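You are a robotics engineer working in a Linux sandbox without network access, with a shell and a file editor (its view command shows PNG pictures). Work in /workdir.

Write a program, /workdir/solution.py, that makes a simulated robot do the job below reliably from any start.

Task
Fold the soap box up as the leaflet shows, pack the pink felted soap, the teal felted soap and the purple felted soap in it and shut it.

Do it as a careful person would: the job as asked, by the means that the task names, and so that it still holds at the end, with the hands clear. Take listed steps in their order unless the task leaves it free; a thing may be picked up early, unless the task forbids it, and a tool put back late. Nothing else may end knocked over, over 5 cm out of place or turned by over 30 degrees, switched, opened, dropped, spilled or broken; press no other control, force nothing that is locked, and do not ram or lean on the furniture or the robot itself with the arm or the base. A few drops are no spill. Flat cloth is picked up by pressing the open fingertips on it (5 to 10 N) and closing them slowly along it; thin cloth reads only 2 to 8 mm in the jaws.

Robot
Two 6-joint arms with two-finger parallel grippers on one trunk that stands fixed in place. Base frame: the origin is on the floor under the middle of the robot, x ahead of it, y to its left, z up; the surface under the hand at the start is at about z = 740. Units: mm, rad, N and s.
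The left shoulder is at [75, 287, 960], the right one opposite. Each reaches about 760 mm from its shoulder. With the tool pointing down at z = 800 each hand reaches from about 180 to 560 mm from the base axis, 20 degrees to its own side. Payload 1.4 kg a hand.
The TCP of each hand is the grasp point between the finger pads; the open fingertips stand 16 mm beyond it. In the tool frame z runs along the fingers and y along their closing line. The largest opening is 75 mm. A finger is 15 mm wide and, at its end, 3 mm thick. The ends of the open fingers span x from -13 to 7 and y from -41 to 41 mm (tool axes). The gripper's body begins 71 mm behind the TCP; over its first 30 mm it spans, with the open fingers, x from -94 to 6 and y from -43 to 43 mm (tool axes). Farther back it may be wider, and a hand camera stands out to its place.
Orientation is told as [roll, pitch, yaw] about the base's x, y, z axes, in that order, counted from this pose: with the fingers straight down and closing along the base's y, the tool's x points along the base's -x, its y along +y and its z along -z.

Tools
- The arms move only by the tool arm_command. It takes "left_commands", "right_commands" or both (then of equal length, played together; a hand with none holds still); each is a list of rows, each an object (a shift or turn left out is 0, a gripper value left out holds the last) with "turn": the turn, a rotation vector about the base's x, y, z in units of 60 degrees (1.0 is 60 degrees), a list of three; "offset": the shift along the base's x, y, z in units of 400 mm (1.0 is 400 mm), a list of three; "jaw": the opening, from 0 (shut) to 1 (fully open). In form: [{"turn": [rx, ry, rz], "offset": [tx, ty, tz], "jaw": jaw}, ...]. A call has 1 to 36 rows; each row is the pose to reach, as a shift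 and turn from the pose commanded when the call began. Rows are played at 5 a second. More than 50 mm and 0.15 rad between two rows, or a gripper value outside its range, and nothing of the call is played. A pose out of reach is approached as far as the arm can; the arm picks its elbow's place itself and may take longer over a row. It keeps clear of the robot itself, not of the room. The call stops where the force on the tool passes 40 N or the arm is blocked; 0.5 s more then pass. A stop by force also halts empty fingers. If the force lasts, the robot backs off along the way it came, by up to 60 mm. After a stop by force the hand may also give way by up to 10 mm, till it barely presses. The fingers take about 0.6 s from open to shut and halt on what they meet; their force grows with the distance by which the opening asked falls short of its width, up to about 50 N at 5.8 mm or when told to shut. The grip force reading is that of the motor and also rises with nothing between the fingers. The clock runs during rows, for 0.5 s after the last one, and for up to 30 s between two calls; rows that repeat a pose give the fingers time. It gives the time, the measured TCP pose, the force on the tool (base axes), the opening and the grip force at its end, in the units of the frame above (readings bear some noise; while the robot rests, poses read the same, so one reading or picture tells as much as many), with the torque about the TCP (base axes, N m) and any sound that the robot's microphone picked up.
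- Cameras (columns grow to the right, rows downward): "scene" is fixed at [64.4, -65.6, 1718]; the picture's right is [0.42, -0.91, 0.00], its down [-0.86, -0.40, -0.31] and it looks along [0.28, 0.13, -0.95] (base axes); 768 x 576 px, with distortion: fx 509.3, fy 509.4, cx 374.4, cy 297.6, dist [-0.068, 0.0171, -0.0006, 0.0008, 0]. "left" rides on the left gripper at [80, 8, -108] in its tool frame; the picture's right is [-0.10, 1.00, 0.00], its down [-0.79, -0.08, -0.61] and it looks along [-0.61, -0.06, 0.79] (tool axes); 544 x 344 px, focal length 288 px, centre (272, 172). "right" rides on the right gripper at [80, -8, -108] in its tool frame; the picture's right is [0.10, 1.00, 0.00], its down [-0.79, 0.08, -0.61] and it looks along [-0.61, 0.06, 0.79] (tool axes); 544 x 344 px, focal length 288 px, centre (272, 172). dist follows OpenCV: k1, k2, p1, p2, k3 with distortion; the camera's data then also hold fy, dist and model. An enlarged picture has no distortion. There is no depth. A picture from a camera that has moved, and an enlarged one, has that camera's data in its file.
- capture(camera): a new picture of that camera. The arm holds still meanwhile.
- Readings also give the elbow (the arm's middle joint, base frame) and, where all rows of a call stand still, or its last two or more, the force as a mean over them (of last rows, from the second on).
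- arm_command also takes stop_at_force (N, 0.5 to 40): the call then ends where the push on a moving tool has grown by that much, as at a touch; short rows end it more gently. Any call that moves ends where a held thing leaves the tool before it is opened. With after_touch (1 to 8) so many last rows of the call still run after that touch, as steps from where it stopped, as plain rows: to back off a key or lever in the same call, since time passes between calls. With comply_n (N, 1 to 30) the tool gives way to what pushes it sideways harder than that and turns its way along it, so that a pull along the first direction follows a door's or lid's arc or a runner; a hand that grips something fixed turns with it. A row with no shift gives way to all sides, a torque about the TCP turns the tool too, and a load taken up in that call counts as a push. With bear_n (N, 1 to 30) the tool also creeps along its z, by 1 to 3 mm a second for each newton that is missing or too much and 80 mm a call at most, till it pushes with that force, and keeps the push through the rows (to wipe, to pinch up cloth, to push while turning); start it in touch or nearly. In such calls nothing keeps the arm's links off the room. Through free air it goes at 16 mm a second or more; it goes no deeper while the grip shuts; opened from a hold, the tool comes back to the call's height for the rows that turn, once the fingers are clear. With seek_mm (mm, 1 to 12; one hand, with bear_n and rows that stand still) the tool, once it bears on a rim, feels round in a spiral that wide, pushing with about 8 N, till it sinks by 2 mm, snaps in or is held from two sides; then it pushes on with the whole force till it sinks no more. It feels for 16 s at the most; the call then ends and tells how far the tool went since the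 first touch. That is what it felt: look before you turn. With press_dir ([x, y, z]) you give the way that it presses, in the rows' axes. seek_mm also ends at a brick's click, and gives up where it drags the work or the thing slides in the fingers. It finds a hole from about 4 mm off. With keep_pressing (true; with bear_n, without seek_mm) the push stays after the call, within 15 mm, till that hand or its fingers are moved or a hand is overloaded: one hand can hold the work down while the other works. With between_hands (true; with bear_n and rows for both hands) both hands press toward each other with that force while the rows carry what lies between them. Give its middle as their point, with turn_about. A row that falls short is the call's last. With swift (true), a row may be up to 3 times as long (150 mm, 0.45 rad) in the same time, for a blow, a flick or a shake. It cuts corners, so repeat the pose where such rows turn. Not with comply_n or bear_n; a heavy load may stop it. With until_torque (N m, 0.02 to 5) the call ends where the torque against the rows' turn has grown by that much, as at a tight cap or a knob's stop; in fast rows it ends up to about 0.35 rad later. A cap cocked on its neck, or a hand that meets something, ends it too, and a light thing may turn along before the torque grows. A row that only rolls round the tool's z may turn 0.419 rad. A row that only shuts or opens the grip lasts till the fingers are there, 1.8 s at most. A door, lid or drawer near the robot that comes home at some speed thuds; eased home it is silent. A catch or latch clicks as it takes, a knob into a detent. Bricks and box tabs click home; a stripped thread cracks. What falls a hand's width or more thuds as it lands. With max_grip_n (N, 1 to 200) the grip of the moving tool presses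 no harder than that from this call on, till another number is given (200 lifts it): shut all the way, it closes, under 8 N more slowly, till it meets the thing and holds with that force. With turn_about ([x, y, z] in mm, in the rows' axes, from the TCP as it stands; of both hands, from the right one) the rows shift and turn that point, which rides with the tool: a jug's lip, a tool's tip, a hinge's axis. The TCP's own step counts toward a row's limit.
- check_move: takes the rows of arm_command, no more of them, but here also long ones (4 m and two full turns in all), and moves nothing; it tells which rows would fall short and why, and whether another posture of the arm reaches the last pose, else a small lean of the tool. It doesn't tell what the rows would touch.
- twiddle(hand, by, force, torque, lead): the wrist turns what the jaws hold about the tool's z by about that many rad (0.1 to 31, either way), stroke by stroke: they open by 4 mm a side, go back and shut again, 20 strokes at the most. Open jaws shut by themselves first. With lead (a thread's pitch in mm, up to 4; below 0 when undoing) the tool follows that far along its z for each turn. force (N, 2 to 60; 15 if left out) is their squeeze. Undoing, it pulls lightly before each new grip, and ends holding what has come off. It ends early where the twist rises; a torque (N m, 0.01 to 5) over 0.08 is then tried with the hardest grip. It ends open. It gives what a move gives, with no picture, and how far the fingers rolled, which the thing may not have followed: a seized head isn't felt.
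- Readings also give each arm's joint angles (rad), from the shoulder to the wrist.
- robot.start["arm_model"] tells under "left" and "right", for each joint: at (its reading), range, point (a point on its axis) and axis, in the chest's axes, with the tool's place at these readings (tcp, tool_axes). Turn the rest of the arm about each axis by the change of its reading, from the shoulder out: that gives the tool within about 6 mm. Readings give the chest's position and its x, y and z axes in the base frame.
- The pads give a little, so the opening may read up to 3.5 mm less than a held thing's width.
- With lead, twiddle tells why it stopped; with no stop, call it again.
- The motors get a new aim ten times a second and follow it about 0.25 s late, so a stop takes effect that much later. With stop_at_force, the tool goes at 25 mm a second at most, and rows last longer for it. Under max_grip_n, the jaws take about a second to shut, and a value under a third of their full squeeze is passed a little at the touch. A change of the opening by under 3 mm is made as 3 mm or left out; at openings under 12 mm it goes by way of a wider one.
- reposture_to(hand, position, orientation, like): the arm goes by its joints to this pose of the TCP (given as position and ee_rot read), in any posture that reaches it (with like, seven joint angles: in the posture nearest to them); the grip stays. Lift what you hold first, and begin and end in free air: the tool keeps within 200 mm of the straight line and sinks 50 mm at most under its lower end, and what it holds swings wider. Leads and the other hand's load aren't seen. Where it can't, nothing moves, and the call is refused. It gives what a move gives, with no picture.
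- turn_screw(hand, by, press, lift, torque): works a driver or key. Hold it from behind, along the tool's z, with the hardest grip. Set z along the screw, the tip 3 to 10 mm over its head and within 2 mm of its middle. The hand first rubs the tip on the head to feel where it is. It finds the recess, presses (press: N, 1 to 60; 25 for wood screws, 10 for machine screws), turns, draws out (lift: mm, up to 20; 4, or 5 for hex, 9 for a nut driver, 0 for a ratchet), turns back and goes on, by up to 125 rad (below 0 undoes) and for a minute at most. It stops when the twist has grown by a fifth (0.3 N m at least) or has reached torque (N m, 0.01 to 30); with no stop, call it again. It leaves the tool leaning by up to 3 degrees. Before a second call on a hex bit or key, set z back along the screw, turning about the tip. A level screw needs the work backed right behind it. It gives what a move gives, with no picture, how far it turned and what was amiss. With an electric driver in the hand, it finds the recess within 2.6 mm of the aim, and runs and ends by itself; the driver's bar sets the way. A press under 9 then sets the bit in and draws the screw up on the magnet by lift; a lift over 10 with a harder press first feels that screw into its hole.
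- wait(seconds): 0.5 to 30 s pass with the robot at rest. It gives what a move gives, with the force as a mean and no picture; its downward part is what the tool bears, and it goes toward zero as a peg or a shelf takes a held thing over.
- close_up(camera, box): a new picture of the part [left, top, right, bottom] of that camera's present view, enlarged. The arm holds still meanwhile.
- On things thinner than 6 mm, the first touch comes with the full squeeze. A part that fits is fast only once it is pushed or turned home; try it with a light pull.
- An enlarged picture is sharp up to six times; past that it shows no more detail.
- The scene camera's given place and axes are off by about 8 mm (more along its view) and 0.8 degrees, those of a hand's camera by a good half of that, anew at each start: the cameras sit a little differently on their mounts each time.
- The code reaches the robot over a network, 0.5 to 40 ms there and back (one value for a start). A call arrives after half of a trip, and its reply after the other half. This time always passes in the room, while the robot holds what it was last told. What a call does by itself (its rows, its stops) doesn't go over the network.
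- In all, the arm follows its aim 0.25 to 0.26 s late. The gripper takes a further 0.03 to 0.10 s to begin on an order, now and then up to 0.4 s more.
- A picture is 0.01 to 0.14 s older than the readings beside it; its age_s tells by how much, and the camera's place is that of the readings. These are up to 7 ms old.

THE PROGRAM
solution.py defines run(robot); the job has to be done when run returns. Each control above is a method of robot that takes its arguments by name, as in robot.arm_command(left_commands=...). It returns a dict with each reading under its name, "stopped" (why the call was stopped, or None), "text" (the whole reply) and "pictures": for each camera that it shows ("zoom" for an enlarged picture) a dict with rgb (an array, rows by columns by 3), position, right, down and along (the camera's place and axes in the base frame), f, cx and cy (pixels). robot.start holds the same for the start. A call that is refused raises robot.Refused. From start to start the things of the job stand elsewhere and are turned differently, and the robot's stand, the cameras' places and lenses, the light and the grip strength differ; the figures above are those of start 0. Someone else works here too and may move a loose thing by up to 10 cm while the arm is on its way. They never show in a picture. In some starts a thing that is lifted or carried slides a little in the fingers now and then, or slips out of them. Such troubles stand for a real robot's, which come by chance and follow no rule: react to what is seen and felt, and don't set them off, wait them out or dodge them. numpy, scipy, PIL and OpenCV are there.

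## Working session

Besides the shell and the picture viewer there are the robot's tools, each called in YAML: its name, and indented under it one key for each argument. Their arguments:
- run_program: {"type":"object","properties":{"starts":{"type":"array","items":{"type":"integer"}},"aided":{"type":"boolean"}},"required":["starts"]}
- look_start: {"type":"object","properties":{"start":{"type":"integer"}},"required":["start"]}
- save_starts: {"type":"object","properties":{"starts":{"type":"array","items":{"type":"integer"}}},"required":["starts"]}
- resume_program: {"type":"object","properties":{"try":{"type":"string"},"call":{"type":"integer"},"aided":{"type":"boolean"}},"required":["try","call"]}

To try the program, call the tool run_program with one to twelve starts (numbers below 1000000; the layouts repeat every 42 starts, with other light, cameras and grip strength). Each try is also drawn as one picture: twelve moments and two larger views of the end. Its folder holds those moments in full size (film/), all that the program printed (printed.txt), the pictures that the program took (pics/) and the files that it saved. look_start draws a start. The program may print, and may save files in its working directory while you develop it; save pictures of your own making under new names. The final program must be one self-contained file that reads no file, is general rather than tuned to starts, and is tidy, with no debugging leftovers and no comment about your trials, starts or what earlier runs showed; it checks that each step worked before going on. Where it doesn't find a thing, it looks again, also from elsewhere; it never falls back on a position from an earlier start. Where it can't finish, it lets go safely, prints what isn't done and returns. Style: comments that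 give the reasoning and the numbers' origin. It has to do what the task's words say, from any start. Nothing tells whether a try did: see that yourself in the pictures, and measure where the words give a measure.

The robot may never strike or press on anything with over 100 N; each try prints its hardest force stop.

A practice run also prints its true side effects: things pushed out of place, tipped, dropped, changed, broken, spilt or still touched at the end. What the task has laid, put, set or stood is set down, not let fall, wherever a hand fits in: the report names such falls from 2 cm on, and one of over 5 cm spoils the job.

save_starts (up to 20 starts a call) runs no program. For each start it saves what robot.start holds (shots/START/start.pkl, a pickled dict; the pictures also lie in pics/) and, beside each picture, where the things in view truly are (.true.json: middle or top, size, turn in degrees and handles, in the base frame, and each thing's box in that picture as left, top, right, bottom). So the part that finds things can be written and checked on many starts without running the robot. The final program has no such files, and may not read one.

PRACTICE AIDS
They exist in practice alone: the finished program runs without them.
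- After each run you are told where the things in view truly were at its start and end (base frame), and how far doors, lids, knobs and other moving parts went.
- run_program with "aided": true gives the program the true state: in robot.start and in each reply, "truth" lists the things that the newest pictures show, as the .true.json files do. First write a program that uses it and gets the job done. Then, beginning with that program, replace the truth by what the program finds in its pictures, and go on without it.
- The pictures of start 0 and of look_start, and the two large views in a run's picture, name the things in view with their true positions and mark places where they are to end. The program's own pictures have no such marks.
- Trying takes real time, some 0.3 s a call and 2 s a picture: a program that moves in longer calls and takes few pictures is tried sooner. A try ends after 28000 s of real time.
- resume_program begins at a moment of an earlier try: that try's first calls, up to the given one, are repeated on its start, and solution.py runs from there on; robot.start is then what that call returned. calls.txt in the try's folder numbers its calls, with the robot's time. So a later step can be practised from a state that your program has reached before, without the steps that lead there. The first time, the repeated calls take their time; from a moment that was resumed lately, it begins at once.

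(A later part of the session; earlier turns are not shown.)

```bash
cd /workdir; ls runs | tail -15; wc -l src/*; cat cfg.json; cat lg2.sh tr.sh
```

```text
097_start17
097_start20
097_start24
097_start25
097_start28
098_start1
098_start10
098_start11
098_start12
098_start14
098_start18
098_start23
098_start24
098_start28
098_start4
   243 src/a_geom.py
   414 src/b_see.py
   136 src/c_find.py
   400 src/d_move.py
   200 src/e_plan.py
   590 src/f_fold.py
   287 src/g_pack.py
   133 src/h_run.py
  2403 total
{"attempts":6}
#!/bin/bash
# lg2.sh RUN fromRegex [width]
cat runs/$1/log.txt | sed -n "/$2/,\$p" | grep -v -e 'feel' -e 'left the tool' -e KEEP | sed "s/{'along'/{a/; s/'flip'/f/; s/'lean'/l/; s/'roll'/r/; s/ !top=90 !inner=90//; s/array//; s/; the commanded.*//; s/'//g" | cut -c1-${3:-150}
#!/bin/bash
awk -v a=$2 -v b=$3 '$1>=a && $1<=b' /workdir/runs/$1/trace.txt | sed -E 's/ +/ /g; s/ goal/ g/; s/ turn/ t/; s/ push/ p/; s/ jaw/ j/; s/\.0 / /g'
```

```bash
cd /workdir; cat src/f_fold.py
```

```text
# ---------------------------------------------------------------- what all steps share

def hover(rig, hand, pose):
    """Brings one hand over its work and the other out of sight, and looks; not again if it has just done so."""
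    goal = rig.goal[hand]
    if rig.fresh != hand or np.linalg.norm(goal.x - pose.x) > 25 or np.linalg.norm(rotvec(goal.R @ pose.R.T)) > 0.2:
        rig.park(OTHER[hand])
        rig.travel(hand, pose, jaw=75)
        rig.observe(hand)
        rig.fresh = hand


def draw_out(rig, hand, opening=None, back=30, up=25):
    """Opens the fingers, takes the load off the arm and draws them out."""
    rig.holding.pop(hand, None)
    if opening is not None:
        rig.grip(hand, opening)
    here = rig.pose(hand)
    ends = [here.withdrawn(back, up), here.withdrawn(back + up), here.withdrawn(0, back + up), here.withdrawn(back / 2, up / 2)]
    rig.move(hand, here, max(ends, key=lambda end: min(joint_room(end.joints(hand)), 0)), speed=15)


def hold_down(rig, hand, way, press=18):
    """The blank weighs less than its creases push with: the other hand has to keep it on the table."""
    box = rig.box
    rig.travel(hand, way.pose(box, up=50), jaw=0)
    rig.move(hand, way.pose(box, up=8))
    rig.settle(hand)
    rig.move(hand, way.pose(box), way.pose(box, 4), way.pose(box, press), speed=5)
    rig.feel(hand)
    rig.holding[hand] = rig.goal[hand]


def pinch(rig, hand):
    """Shuts the fingers on the card, which then reads 2 mm thick."""
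    if not 0.8 < rig.grip(hand, 0, rows=5) < 8:
        raise Mishap("the fingers have missed the card")


def clamp(rig, hand, way):
    """Comes down astride a side wall and pinches it. Packed soaps lie 26 mm from the wall."""
    rig.move(hand, way.pose(rig.box, up=35), jaw=28 if rig.seated else 44)
    rig.move(hand, way.pose(rig.box))
    rig.settle(hand, 1.5)
    pinch(rig, hand)


def between(low, high):
    return np.arange(low, high + 1, 3.0)


# ---------------------------------------------------------------- making room

def overhang(box):
    """By how much the box stands out too far over the bench's edge.

    The base and the lid may by 22 mm. Of the flat blank the lid's middle has to lie on the bench, and so has
    the place 25 mm before the near wall, for the finger that prises it.
    """
    if max(box.angles["near"], box.angles["far"]) < 60:
        return BENCH["edge"] - box.world([(-HALF - WALL - 25, 0, 0), (-30, 215, 0)])[:, 0].min()
    return BENCH["edge"] - 22 - box.world([(-HALF, -HALF, 0), (-HALF, HALF, 0), (-82, 297, 0)])[:, 0].min()


def part_way(a, b, f):
    return Box(a.xy + (b.xy - a.xy) * f, a.yaw + (b.yaw - a.yaw) * f, a.angles)


def drag(rig, target, side):
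    """Pinches a side wall and draws the box along by it, 3 mm lifted."""
    def poses(way):
        return [way.pose(box, up=up) for box in (rig.box, target) for up in (0, 80)]

    options = [(cost, hand, Clamp(hinge)) for cost, hand, hinge in hinges(side, HANDS, (0, -30, 30))]
    obstacles = np.vstack([rig.fixtures, card_spheres(rig.box, side), card_spheres(target, side)])
    _, hand, way, _ = feasible(choose(options, poses, obstacles, 44), "moving the box")
    hover(rig, hand, way.pose(rig.box, up=90))
    box = rig.box
    clamp(rig, hand, way)
    rig.move(hand, *(way.pose(part_way(box, target, f), up=3) for f in np.linspace(0, 1, 5)), speed=8, rate=2)
    rig.settle(hand, 1.5)
    rig.move(hand, way.pose(target))
    rig.belief.put(target)
    rig.unsure[side,] = box.angles[side] + between(-3, 6)
    draw_out(rig, hand, 28 if rig.seated else 44, 0, 80)


def slide(rig, target):
    """Presses on the flat blank and slides it: the table holds it with 0.37 of the press, the fingers with 0.6."""
    def poses(way):
        pull = 3.7 * unit([*(target.xy - rig.box.xy), 0])
        return [way.pose(rig.box, up=110), way.pose(rig.box, 10, 0, pull), way.pose(target, 10, 0, pull)]

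    options = [(way.tilt / 4, hand, way) for hand in HANDS
               for way in presses([(0, 0, CARD), (-45, 0, CARD), (0, 215, CARD)], (0, 14, 28), range(90, 271, 45))]
    _, hand, way, _ = feasible(choose(options, poses, np.vstack([rig.fixtures, card_spheres(rig.box)]), 0), "moving the blank")
    hover(rig, hand, poses(way)[0])
    hold_down(rig, hand, way, 10)
    rig.move(hand, *poses(way)[1:], way.pose(target, 10), speed=6)
    moved = rig.pose(hand, rig.goal[hand].at).x - way.pose(rig.box).x
    rig.belief.put(Box(rig.box.xy + moved[:2], rig.box.yaw, rig.box.angles))
    draw_out(rig, hand, back=40)


def best_place(rig, margin, top, yaws):
    """A free place that the box can be slid to and whose margin is better than `top`, or None."""
    box, room = rig.box, free_bench(rig.look("scene"), rig.box, rig.bare)
    least, best, tried = min(room(card_points(box)).min() - 4, 20), None, []
    # Both arms work best on a box that lies square, a little to the left.
    scale = vec(1, 1.6, 0.3)
    for p in sorted(itertools.product(range(310, 560, 15), range(20, 290, 15), yaws),
                    key=lambda p: np.linalg.norm((vec(*p) - [385, 125, -4]) / scale)):
        place = Box(p[:2], p[2], box.angles)
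        # The neighbours of a bad place are no better.
        if overhang(place) > 0 or any(np.linalg.norm((other - p) / scale) < min(-m, 26) for other, m in tried):
            continue
        if all(room(card_points(part_way(box, place, f))).min() >= (20 if f == 1 else least) for f in (1, 0.75, 0.5, 0.25)):
            tried.append((vec(*p), margin(place, rig.fixtures)))
            if tried[-1][1] > top + 3:
                best, top = place, tried[-1][1]
            if top > 6 or len(tried) > 70:
                break
    log('room', len(tried), top, least, best and (best.xy, best.yaw))  #D
    return best


def make_room(rig, margin):
    """Moves the box to a free place where the arms have room for a step, if it is not at such a place."""
    for _ in range(2):
        box, home = rig.box, rig.home
        sides = [side for side in ("near", "far") if box.angles[side] > 60]
        top = min(margin(box, rig.fixtures), 15 - overhang(box) if sides else 1)
        # Once there is a wall to take it by, the box is kept near the best place that has been found.
        strayed = sides and (home is None or np.linalg.norm(box.xy - home.xy) > 35 or abs(box.yaw - home.yaw) > 9)
        if top > 0 and not strayed:
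            return
        rig.park()
        rig.observe()
        box, best = rig.box, best_place(rig, margin, min(top, 0), range(-24, 25, 4) if sides else [box.yaw])
        if sides:
            rig.home = best or box
        if best is None or (np.linalg.norm(best.xy - box.xy) < 8 and abs(best.yaw - box.yaw) < 2):
            return
        drag(rig, best, sides[0]) if sides else slide(rig, best)
        rig.park()
        rig.observe(mm=25)


# ---------------------------------------------------------------- folding a panel up from the table

ALONGS = (dict.fromkeys(("near", "far"), (0, -30, 30, -60, 60)) | dict.fromkeys(("near wing", "far wing"), (215, 200, 235))
          | dict.fromkeys(("top", "flap"), (0, -15, 15)))


def prise(rig, hand, hinge):
    """One fingertip presses beside the crease; the other grips the free edge, and the hand rolls it up.

    Only friction lifts the edge. That takes a grip of 11 N, which the inner tip holds under a press of 22 N.
    The edge may slip off, so the crease is given time to set on the way: the next stroke reaches deeper.
    """
    box = rig.box
    reach = hinge.edge(box)[0]
    wide, near = reach + 22, reach + 14
    rig.move(hand, hinge.pose(box, 15, 9, -3, wide), speed=10, jaw=wide)
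    rig.settle(hand)
    rig.move(hand, *(hinge.pose(box, 15, 2.5, -3, wide, press, 0.3) for press in (0, 4)), speed=4)
    rig.feel(hand)
    rig.grip(hand, near, rows=2)
    rig.move(hand, hinge.pose(box, 11, 2.5, -3, near, 4, 0.3), hinge.pose(box, 11, 2.5, -3, near, 22, 0.2, 3), speed=5)
    rig.feel(hand)
    opening = rig.grip(hand, 0, 11, 5)
    out = ['%.0f' % (opening - reach)]  #D
    for roll in np.minimum((8, 14, 21, 28, 35), hinge.roll):
        if rig.opening(hand) < reach - 10:
            break
        rig.move(hand, hinge.pose(box, max(opening - reach - 1, 3), 2.5 + roll / 25, roll, opening, 22, 0, 3), rate=1.5, speed=8)
        rig.feel(hand)
        rig.wait(2.5)
        out.append('%.0fN,%.0f,%.0f' % (rig.reading[hand + "_gripper_force"], hinge.felt(rig, hand)[0], rig.opening(hand) - reach))  #D
    log('R', hinge.name, hand[0], hinge.flip, hinge.lean, *out)  #D
    rig.move(hand, rig.pose(hand, rig.goal[hand].at), speed=20, rate=10)
    rig.grip(hand, reach + 14)
    rig.move(hand, hinge.pose(box, 6, 8, 14, reach + 14), rate=5)
    draw_out(rig, hand)


def stand_up(rig, hand, hinge):
    """Closes on a prised panel close to its crease, which stands it up; returns how high the tips then are."""
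    box = rig.box
    opening = min(hinge.edge(box)[0] + 25, 75)
    rig.move(hand, hinge.pose(box, 10, 9, -5, opening), speed=10, jaw=opening)
    rig.settle(hand)
    rig.move(hand, hinge.pose(box, 9, 4, -5, opening, 2), speed=4)
    jaws = np.linspace(opening, 12, 8)[1:]
    rig.follow(hand, [hinge.pose(box, 3 + 6 * w / opening, 4 + 6 * (1 - w / opening), -5, w, 2) for w in jaws], jaws)
    pinch(rig, hand)
    return float(np.clip(hinge.felt(rig, hand)[1], 4, 40))


def bend(rig, hand, hinge, height, roll):
    """Rolls a pinched panel over its crease, holds it there and brings it back upright."""
    def at(angle, press=2.5):
        return hinge.pose(rig.box, height * sin(angle) + 1.4 * cos(angle), height * cos(angle), angle, 2.5, press)

    rig.move(hand, *map(at, np.linspace(0, roll, 4)), speed=8)
    rig.wait(4)
    rig.move(hand, at(roll / 2, 2), at(0, 1), rate=6)


def overbend(rig, hand, hinge):
    bend(rig, hand, hinge, stand_up(rig, hand, hinge), 38)
    draw_out(rig, hand, 56)


def flattening(hinge, box, goal):
    """Where the inner tip stands, and the hand's roll for each opening as the outer tip takes a panel to `goal`.

    The outer tip creeps toward the crease on its way. Its friction then pushes down; the other way round,
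    it would push the inner tip off its place.
    """
    width = hinge.end[1]
    inward = min(width + 4, 65 - hinge.edge(box)[0])
    tips = np.array([vec(0, CARD / 2) + width * np.interp(a, [72, 160], [0.8, 0.62]) * heading(a) + 1.5 * heading(a - 90)
                     for a in np.linspace(goal, 72, 30)]) - [inward, 4]
    widths, rolls = np.linalg.norm(tips, axis=1), np.degrees(np.arctan2(tips[:, 1], -tips[:, 0]))
    # The jaws take steps of 3 mm.
    jaws = np.linspace(75, widths[0], int((75 - widths[0]) / 3.05) + 1)
    return inward, jaws, np.interp(jaws, widths, rolls)


def flatten(rig, hand, hinge, goal):
    """One fingertip stands well inside the crease; the other, rolled up above it, draws the panel in and down."""
    box, press = rig.box, 22
    inward, jaws, rolls = flattening(hinge, box, goal)
    shares = np.linspace(0, 1, len(jaws)) ** 2
    poses = [hinge.pose(box, inward, 4, roll, w, press, share / 2, 1 + share) for w, roll, share in zip(jaws, rolls, shares)]
    rig.move(hand, hinge.pose(box, inward, hinge.end[1] + 15, 4, 75), hinge.pose(box, inward, 9, 4, 75), speed=10)
    rig.settle(hand)
    rig.move(hand, *(hinge.pose(box, inward, 2.5, 4, 75, f) for f in (0, 4, press)), speed=4)
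    rig.feel(hand)
    for pose in (rig.goal[hand].toward(poses[0], 0.5), poses[0]):
        rig.move(hand, pose, rate=3)
        rig.feel(hand)
    # The jaws are a row ahead of the arm.
    rig.follow(hand, poses[1:] + poses[-1:] * 3, np.r_[jaws, [jaws[-1]] * 2])
    rig.wait(10)
    truth(rig, f'flat {goal} {hinge.felt(rig, hand)} {hinge.felt(rig, hand, 1)}', hand)  #D
    rig.follow(hand, [pose.pushing(-EZ * 14) for pose in poses[::-1]], jaws[::-1])
    rig.move(hand, hinge.pose(box, inward, 5, 15, 75), jaw=75)
    draw_out(rig, hand)


def plan_stroke(box, fixtures, name, stroke, plain=False):
    """A `plain` stroke is made with the full roll and no lean."""
    def poses(hinge):
        inward = hinge.end[1] + 4
        ends = {prise: [(10, 2, -3, 64, 22, 0.2, 3), (8, 4, hinge.roll, 56, 22, 0, 3)],
                overbend: [(10, 4, -5, 64, 3), (8, 8, 38, 0, 2.5)],
                flatten: [(inward, 2, 4, 75, 22), (inward, 4, 28, 75, 22, 0, 1), (inward, 4, 37, 42, 22, 0.2, 2)]}
        return [hinge.pose(box, *end) for end in ends[stroke]] + [hinge.above(box)]

    # A leaning fingertip meets the flat card's edge with its corner and rides over it.
    options = hinges(name, HANDS, ALONGS[name], *([(0,)] if plain else [(0, 7, -7), (35, 27, 20)] if stroke is prise else []))
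    options = [(cost + 9 * bool(stroke is prise and hinge.lean), hand, hinge) for cost, hand, hinge in options]
    return choose(options, poses, np.vstack([fixtures, card_spheres(box, name)]))


def work_panel(rig, name, stroke, *arguments):
    """Looks, makes one stroke and looks at what it has done."""
    make_room(rig, lambda box, fixtures: plan_stroke(box, fixtures, name, stroke).margin)
    _, hand, hinge, _ = feasible(plan_stroke(rig.box, rig.fixtures, name, stroke), "the " + name)
    hover(rig, hand, hinge.above(rig.box))
    angle = rig.box.angles[name]
    rig.unsure[name,] = between(0, max(angle, 25) + 33 if stroke is prise else 105)
    for ear in (name + " front ear", name + " back ear"):
        # The ears of a flattened wall meet the card below and are bent outward.
        if ear in PANELS and stroke is flatten:
            rig.unsure[ear,] = between(-45, 9)
    stroke(rig, hand, hinge, *arguments)
    hover(rig, hand, hinge.above(rig.box))


def prise_up(rig, name, angle):
    """Prises until the panel's edge stands high enough for a finger to get under it."""
    misses = 0
    while (before := rig.box.angles[name]) < angle - misses:
        if misses == 4:
            raise Mishap("the " + name + " panel does not come off the table")
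        work_panel(rig, name, prise)
        misses += rig.box.angles[name] < before + 3


def fold_upright(rig, name):
    """Makes a side wall or a wing stay near a right angle. Under 65 degrees, flattening would meet it edge on."""
    # A wing has to lean in a little to find its way into the box. The front wall draws the sides up by their ears.
    goals, enough = ([170, 165, 160], 86) if "wing" in name else ([156, 152], 81)
    for _ in range(6):
        if rig.box.angles[name] < 65:
            prise_up(rig, name, 25)
            work_panel(rig, name, overbend)
        elif goals and (rig.box.angles[name] < enough or name not in rig.flattened):
            work_panel(rig, name, flatten, goals.pop())
            rig.flattened.add(name)
    if rig.box.angles[name] < enough - 4:
        raise Mishap("the " + name + " panel does not stay up")


def fold_sides(rig):
    """The side wall that the arms reach better comes first; it is then the handle to move the box by."""
    def comfort(side, box, fixtures):
        return min(plan_stroke(box, fixtures, side, stroke, True).margin for stroke in (prise, overbend)) - 5

    sides = sorted(("near", "far"), key=lambda side: (rig.box.angles[side] < 8, comfort(side, rig.box, rig.fixtures) < 0))
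    if rig.box.angles[sides[0]] < 8:
        make_room(rig, functools.partial(comfort, sides[0]))
    for side in sides:
        fold_upright(rig, side)


# ---------------------------------------------------------------- the ears

class Sweep(Press):
    """Shut fingertips, 28 mm above the table, push an ear round at 40 mm from its crease."""

    def __init__(self, name, tilt, away, spin):
        self.far, self.back = 1 if "far" in name else -1, 1 if "back" in name else -1
        super().__init__(vec(HALF * self.far, 83.2 * self.back, 28), tilt, away, spin)

    def way(self, angle):
        return vec(-self.far * sin(angle), self.back * cos(angle), 0)

    def at(self, box, offset, force=np.zeros(3)):
        return Pose(box.world(self.spot + offset), self.axes(box), force=box.R @ force)

    def behind(self, box, angle, force=0, clear=0):
        """A hand that leans over the ear meets its upper edge, 19 mm above the tips."""
        normal = self.way(angle + 90)
        clear += 7 + max(level(self.away) @ normal, 0) * 19 * np.tan(np.radians(self.tilt))
        return self.at(box, self.way(angle) * 40 - normal * clear, normal * force)

    def above(self, box, angle):
        return self.behind(box, angle, clear=14).shifted(EZ * 85)


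def plan_ear(box, fixtures, name):
    hand, start = "right" if "front" in name else "left", box.angles[name]

    def poses(sweep):
        return [sweep.above(box, min(start, 0)), sweep.behind(box, start, clear=14), sweep.behind(box, 80, 1),
                sweep.behind(box, 160, 2), sweep.above(box, 60)]

    sweeps = [Sweep(name, *way) for way in itertools.product((10, 22, 34, 44), range(0, 360, 45), range(0, 360, 30))]
    # At the end the hand should lean away from the ear, and the fingers' straight edge should face it.
    options = [(s.tilt / 10 + max(level(s.away) @ s.way(240), 0) * s.tilt / 5 + 2 - 2 * s.axes(Box((0, 0), 0))[:, 0] @ s.way(240),
                hand, s) for s in sweeps if level(s.away)[1] * SIDE[hand] < 0.1]
    side, end = PANELS[name][0], SIDE[hand]
    clamps = [Clamp(Hinge(side, along * end, flip, lean * end * (1 if side == "near" else -1)))
              for along, lean, flip in itertools.product((35, 55, 15), (28, 40, 15), (1, -1))]
    return choose(options, poses, fixtures, 0, [Partner(OTHER[hand], box, fixtures, clamps, 10, [side])], 50)


def fold_ear(rig, name):
    """Pushes an ear round. The other hand holds its wall: tilting inward, it would jam the ear on the card below."""
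    # The front wall pushes its ears the last degrees; the back wall would jam on them.
    goal, enough = (152, 76) if "front" in name else (160, 84)
    for extra in (0, 8, 16):
        if rig.box.angles[name] > enough:
            return
        make_room(rig, lambda box, fixtures: plan_ear(box, fixtures, name).margin)
        _, hand, sweep, (holder,) = feasible(plan_ear(rig.box, rig.fixtures, name), "the " + name)
        hover(rig, hand, sweep.above(rig.box, min(rig.box.angles[name], 0)))
        box, other, start = rig.box, OTHER[hand], rig.box.angles[name]
        rig.unsure = {(PANELS[name][0],): between(78, 96), (name,): between(-45, 108)}
        rig.travel(other, holder.pose(box, up=50), jaw=44)
        clamp(rig, other, holder)
        rig.move(other, holder.pose(box, 10), speed=5)
        rig.holding[other] = rig.goal[other]
        rig.move(hand, sweep.above(box, start), jaw=0)
        rig.move(hand, sweep.behind(box, start, clear=16), speed=15)
        rig.settle(hand, 2)
        rig.move(hand, *(sweep.behind(box, a, max(a, 0) / 130) for a in np.linspace(start, goal + extra, 14)), speed=8)
        rig.wait(6)
        truth(rig, f'swept {box.local(rig.pose(hand).x) - box.local(rig.goal[hand].x)}', hand)  #D
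        rig.move(hand, *(sweep.behind(box, a) for a in (140, 110, 80, 60)), sweep.above(box, 60))
        rig.move(other, rig.pose(other))
        draw_out(rig, other, 30, 30, 30)
        hover(rig, hand, sweep.above(rig.box, 0))
    if rig.box.angles[name] < enough - 6:
        raise Mishap("the " + name + " does not stay in")


# ---------------------------------------------------------------- the front wall

FRONT = ("front", "top", "inner")
# How the three creases may stand: prised, pinched or carried, sprung back from the slots, or locked.
FRONT_STATES = ([(0, top, 0) for top in between(0, 45)] + [(front, 25, 16) for front in between(0, 72)]
                + [(front, *end) for front in between(39, 75) for end in ((32, 75), (55, 55))] + [(90, 90, 90)])
# The outer fingertip's height on the wall, the hand's roll outward and the opening, as the inner
# finger takes the inner wall over the top and down.
ROLL = [(30, 45, 45), (30, 30, 42), (30, 15, 39), (29, 5, 35), (25, 0, 28), (21, 0, 20), (20, 0, 13), (20, 0, 10)]


def carry_front(hinge, box, depth, count=20):
    """The pinched inner wall stays upright while it draws the front wall up."""
    return [hinge.tip(box, vec(0, CARD / 2 + depth) + WALL * heading(a) + 7 * heading(a / 2 + 45), 0, 0, 0,
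                      heading(a + 90) * min(a / 10, 3)) for a in np.linspace(0, 85, count)]


def on_front(hinge, box, height, roll, opening, force=(0, 0), outside=1.4):
    """The outer fingertip is on the standing front wall, or that far outside it."""
    return hinge.tip(box, (-outside, height), -roll, opening, 1, force)


def plan_front(box, fixtures):
    def poses(hinge):
        return ([hinge.above(box), *carry_front(hinge, box, 25, 3), on_front(hinge, box, 30, 55, 46, outside=88)]
                + [on_front(hinge, box, *stage, (5, -8)) for stage in ((32, 55, 46), ROLL[2], (8, 0, 10))])

    ridge = Partner("left", box.changed(dict.fromkeys(FRONT, 90)), fixtures,
                    presses([(66, -82, 53), (-66, -82, 53)], (33, 42, 22), (60, 90, 120, 30, 150)), 28, NAMES[1:], slice(-1, None))
    return choose(hinges("front", ["right"], leans=(24, -24, 32, -32, 15, -15)), poses, fixtures, 50,
                  [base_holder("left", box, fixtures), ridge], 22)


def raise_front(rig, hinge):
    poses = carry_front(hinge, rig.box, max(stand_up(rig, "right", Hinge("top", 0, hinge.flip, hinge.lean)) - 8, 0))
    rig.move("right", *poses)
    rig.wait(5)
    truth(rig, 'carried', 'right')  #D
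    rig.move("right", *poses[:10:-1], poses[11].pushing())
    draw_out(rig, "right", 30, 60, 0)


def roll_front(rig, hinge):
    """The outer finger pushes the wall up against the ears; the inner one comes over and closes on it."""
    box, down = rig.box, 3
    start = on_front(hinge, box, 30, 55, 46, outside=88)
    rig.travel("right", start.withdrawn(15, 15), jaw=46)
    rig.move("right", start, on_front(hinge, box, 31, 55, 46, outside=25), on_front(hinge, box, 32, 55, 46, (5, -3)), speed=8)
    for height, roll, opening in ROLL:
        for _ in range(3):
            pose = on_front(hinge, box, height, roll, opening, (6 if opening > 15 else 3, -down))
            rig.move("right", pose, jaw=opening, rate=3, speed=6)
            # The card lifts the hand; what it lifts it with is pushed back in the next move.
            enough = down == 19 or hinge.felt(rig, "right", 1)[1] < height + 7
            down = np.clip(-rig.push("right", pose.at)[2], 3, 19)
            if enough:
                break
        truth(rig, f'roll {roll} {opening} {hinge.felt(rig, "right", 1)} {down:.0f}', 'right' if opening in (39, 20, 10) else None)  #D
    # Without the holder, a level push would slide the box away.
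    here = rig.pose("right", pose.at)
    rig.move("right", here.pushing(-EZ * 5))


def lock_front(rig, ridge):
    """A press on the wall's top sets the tabs on their slots; they go in as the jaws ease."""
    draw_out(rig, "left", back=40)
    box, rig.heard = rig.box, ""
    rig.travel("left", ridge.pose(box, up=45))
    rig.move("left", ridge.pose(box, up=10))
    rig.settle("left")
    for press in (20, 28, 34):
        rig.move("left", ridge.pose(box, 2), ridge.pose(box, press), speed=4)
        truth(rig, f'ridge {press} {box.local(rig.pose("left").x)}', 'right')  #D
        for opening in (7, 12):
            rig.grip("right", opening)
            truth(rig, f'jaws {opening}', 'right')  #D
        if "click" in rig.heard:
            break
    draw_out(rig, "left", back=40)
    draw_out(rig, "right", 30, 60, 0)


def fold_front(rig):
    for _ in range(3):
        if rig.box.angles["front"] < 15:
            prise_up(rig, "top", 23)
        make_room(rig, lambda box, fixtures: plan_front(box, fixtures).margin)
        _, hand, hinge, (holder, ridge) = feasible(plan_front(rig.box, rig.fixtures), "the front wall")
        hover(rig, hand, hinge.above(rig.box))
        if rig.box.angles["front"] > 82:
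            return
        hold_down(rig, "left", holder)
        rig.unsure[FRONT] = FRONT_STATES
        if rig.box.angles["front"] < 25:
            raise_front(rig, hinge)
            rig.belief.angles |= dict(zip(FRONT, (40, 25, 16)))
        roll_front(rig, hinge)
        keep(rig, 'rolled')  #D
        rig.belief.angles |= dict.fromkeys(FRONT + ("near front ear", "far front ear", "near", "far"), 90)
        lock_front(rig, ridge)
        hover(rig, hand, hinge.above(rig.box))
        if rig.box.angles["front"] > 82:
            rig.belief.angles |= dict.fromkeys(FRONT, 90)
            return
    raise Mishap("the tabs do not stay in their slots")


# ---------------------------------------------------------------- the back wall and the lid

LID = 163.5
BACK = ("back", "lid")


def by_flap(hinge, box, depth, back, lid, roll, force=0):
    """The fingers pinch the flap `depth` mm from its crease, with the back wall and the lid at these angles."""
    place = vec(WALL + LID, CARD / 2) + WALL * heading(back) + LID * heading(back + lid) + depth * heading(90 + roll)
    return hinge.tip(box, place, roll, 0, 0, heading(back + lid + 90) * force)


def lid_arc(hinge, box, depth, end, force, count):
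    """From the table to `end`: the back wall's angle, the lid's and the hand's roll."""
    return [by_flap(hinge, box, depth, *angles, force * min(angles[0] / 20, 1))
            for angles in np.linspace((0, 0, 0), end, count)]


def plan_lift(box, fixtures, ends, bent, floor=CARD):
    """The left hand lifts the lid to the first of the `ends` that it can; the right one holds the box."""
    def poses(site):
        hinge, end = site
        return [hinge.above(box), by_flap(hinge, box, 10, 0, 0, bent), *lid_arc(hinge, box, 10, end, 1.2, 5)]

    options = [(cost + 3 * k, hand, (hinge, end)) for cost, hand, hinge in hinges("flap", ["left"])
               for k, end in enumerate(ends)]
    return choose(options, poses, fixtures, 30, [base_holder("right", box, fixtures, floor)])


def plan_back(box, fixtures):
    return plan_lift(box, fixtures, [(90, 22, 15), (88, 10, 10), (80, 10, 10)], 0)


def fold_back(rig):
    """Carries the back wall up by the lid's flap, to crease it, and lays the lid down again for its wings."""
    prise_up(rig, "flap", 22)
    make_room(rig, lambda box, fixtures: plan_back(box, fixtures).margin)
    _, hand, (hinge, end), (holder,) = feasible(plan_back(rig.box, rig.fixtures), "the back wall")
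    hover(rig, hand, hinge.above(rig.box))
    hold_down(rig, "right", holder)
    rig.unsure = {BACK: [(a, a / 2) for a in between(0, 24)], ("flap",): between(9, 84)}
    poses = lid_arc(hinge, rig.box, stand_up(rig, hand, hinge) - 1, end, 1.2, 30)
    rig.move(hand, *poses, speed=20)
    rig.wait(3)
    truth(rig, 'back up', 'scene')  #D
    if rig.opening(hand) < 0.8:
        raise Mishap("the flap has slipped from the fingers")
    rig.move(hand, *(pose.pushing(-0.3 * pose.force) for pose in poses[::-1]), speed=20)
    draw_out(rig, hand, 56)
    draw_out(rig, "right", back=40)
    hover(rig, hand, hinge.above(rig.box))


def plan_flap(box, fixtures, floor=CARD):
    # The hand rolls with the lid, so that the flap keeps its 72 degrees.
    return plan_lift(box, fixtures, [(back, back / 8, back * 9 / 8 - 18) for back in (75, 65, 55)], 40, floor)


def lid_height(box):
    return box.point("lid", 0, 297)[2]


def fold_flap(rig, floor=CARD):
    """Bends the flap in and lifts the lid by it, so that it stays high enough for a finger to get under it.

    The flap is left at about 74 degrees: its spring against the front wall is what keeps the lid shut.
    """
    for _ in range(3):
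        if lid_height(rig.box) > 28 and rig.box.angles["flap"] > 55:
            return
        prise_up(rig, "flap", 22)
        make_room(rig, room_to_finish)
        _, hand, (hinge, end), (holder,) = feasible(plan_flap(rig.box, rig.fixtures, floor), "the lid")
        hover(rig, hand, hinge.above(rig.box))
        hold_down(rig, "right", holder, 18 if floor < 5 else 10)
        rig.unsure = {BACK: [(a, lid) for a in between(0, 60) for lid in (a / 8, a / 2)], ("flap",): between(30, 90)}
        height = stand_up(rig, hand, hinge)
        bend(rig, hand, hinge, height, 40)
        rig.belief.angles["flap"] = 74
        poses = lid_arc(hinge, rig.box, height - 1, end, 0.8, 16)
        rig.move(hand, *poses, speed=20)
        rig.wait(6)
        truth(rig, 'lid up', 'scene')  #D
        rig.move(hand, *poses[:6:-1], poses[6].pushing(), speed=20)
        draw_out(rig, hand, 40, 50, 0)
        draw_out(rig, "right", back=40)
        rig.park()
        rig.observe()
    if lid_height(rig.box) < 18:
        raise Mishap("the lid does not stay off the table")
```

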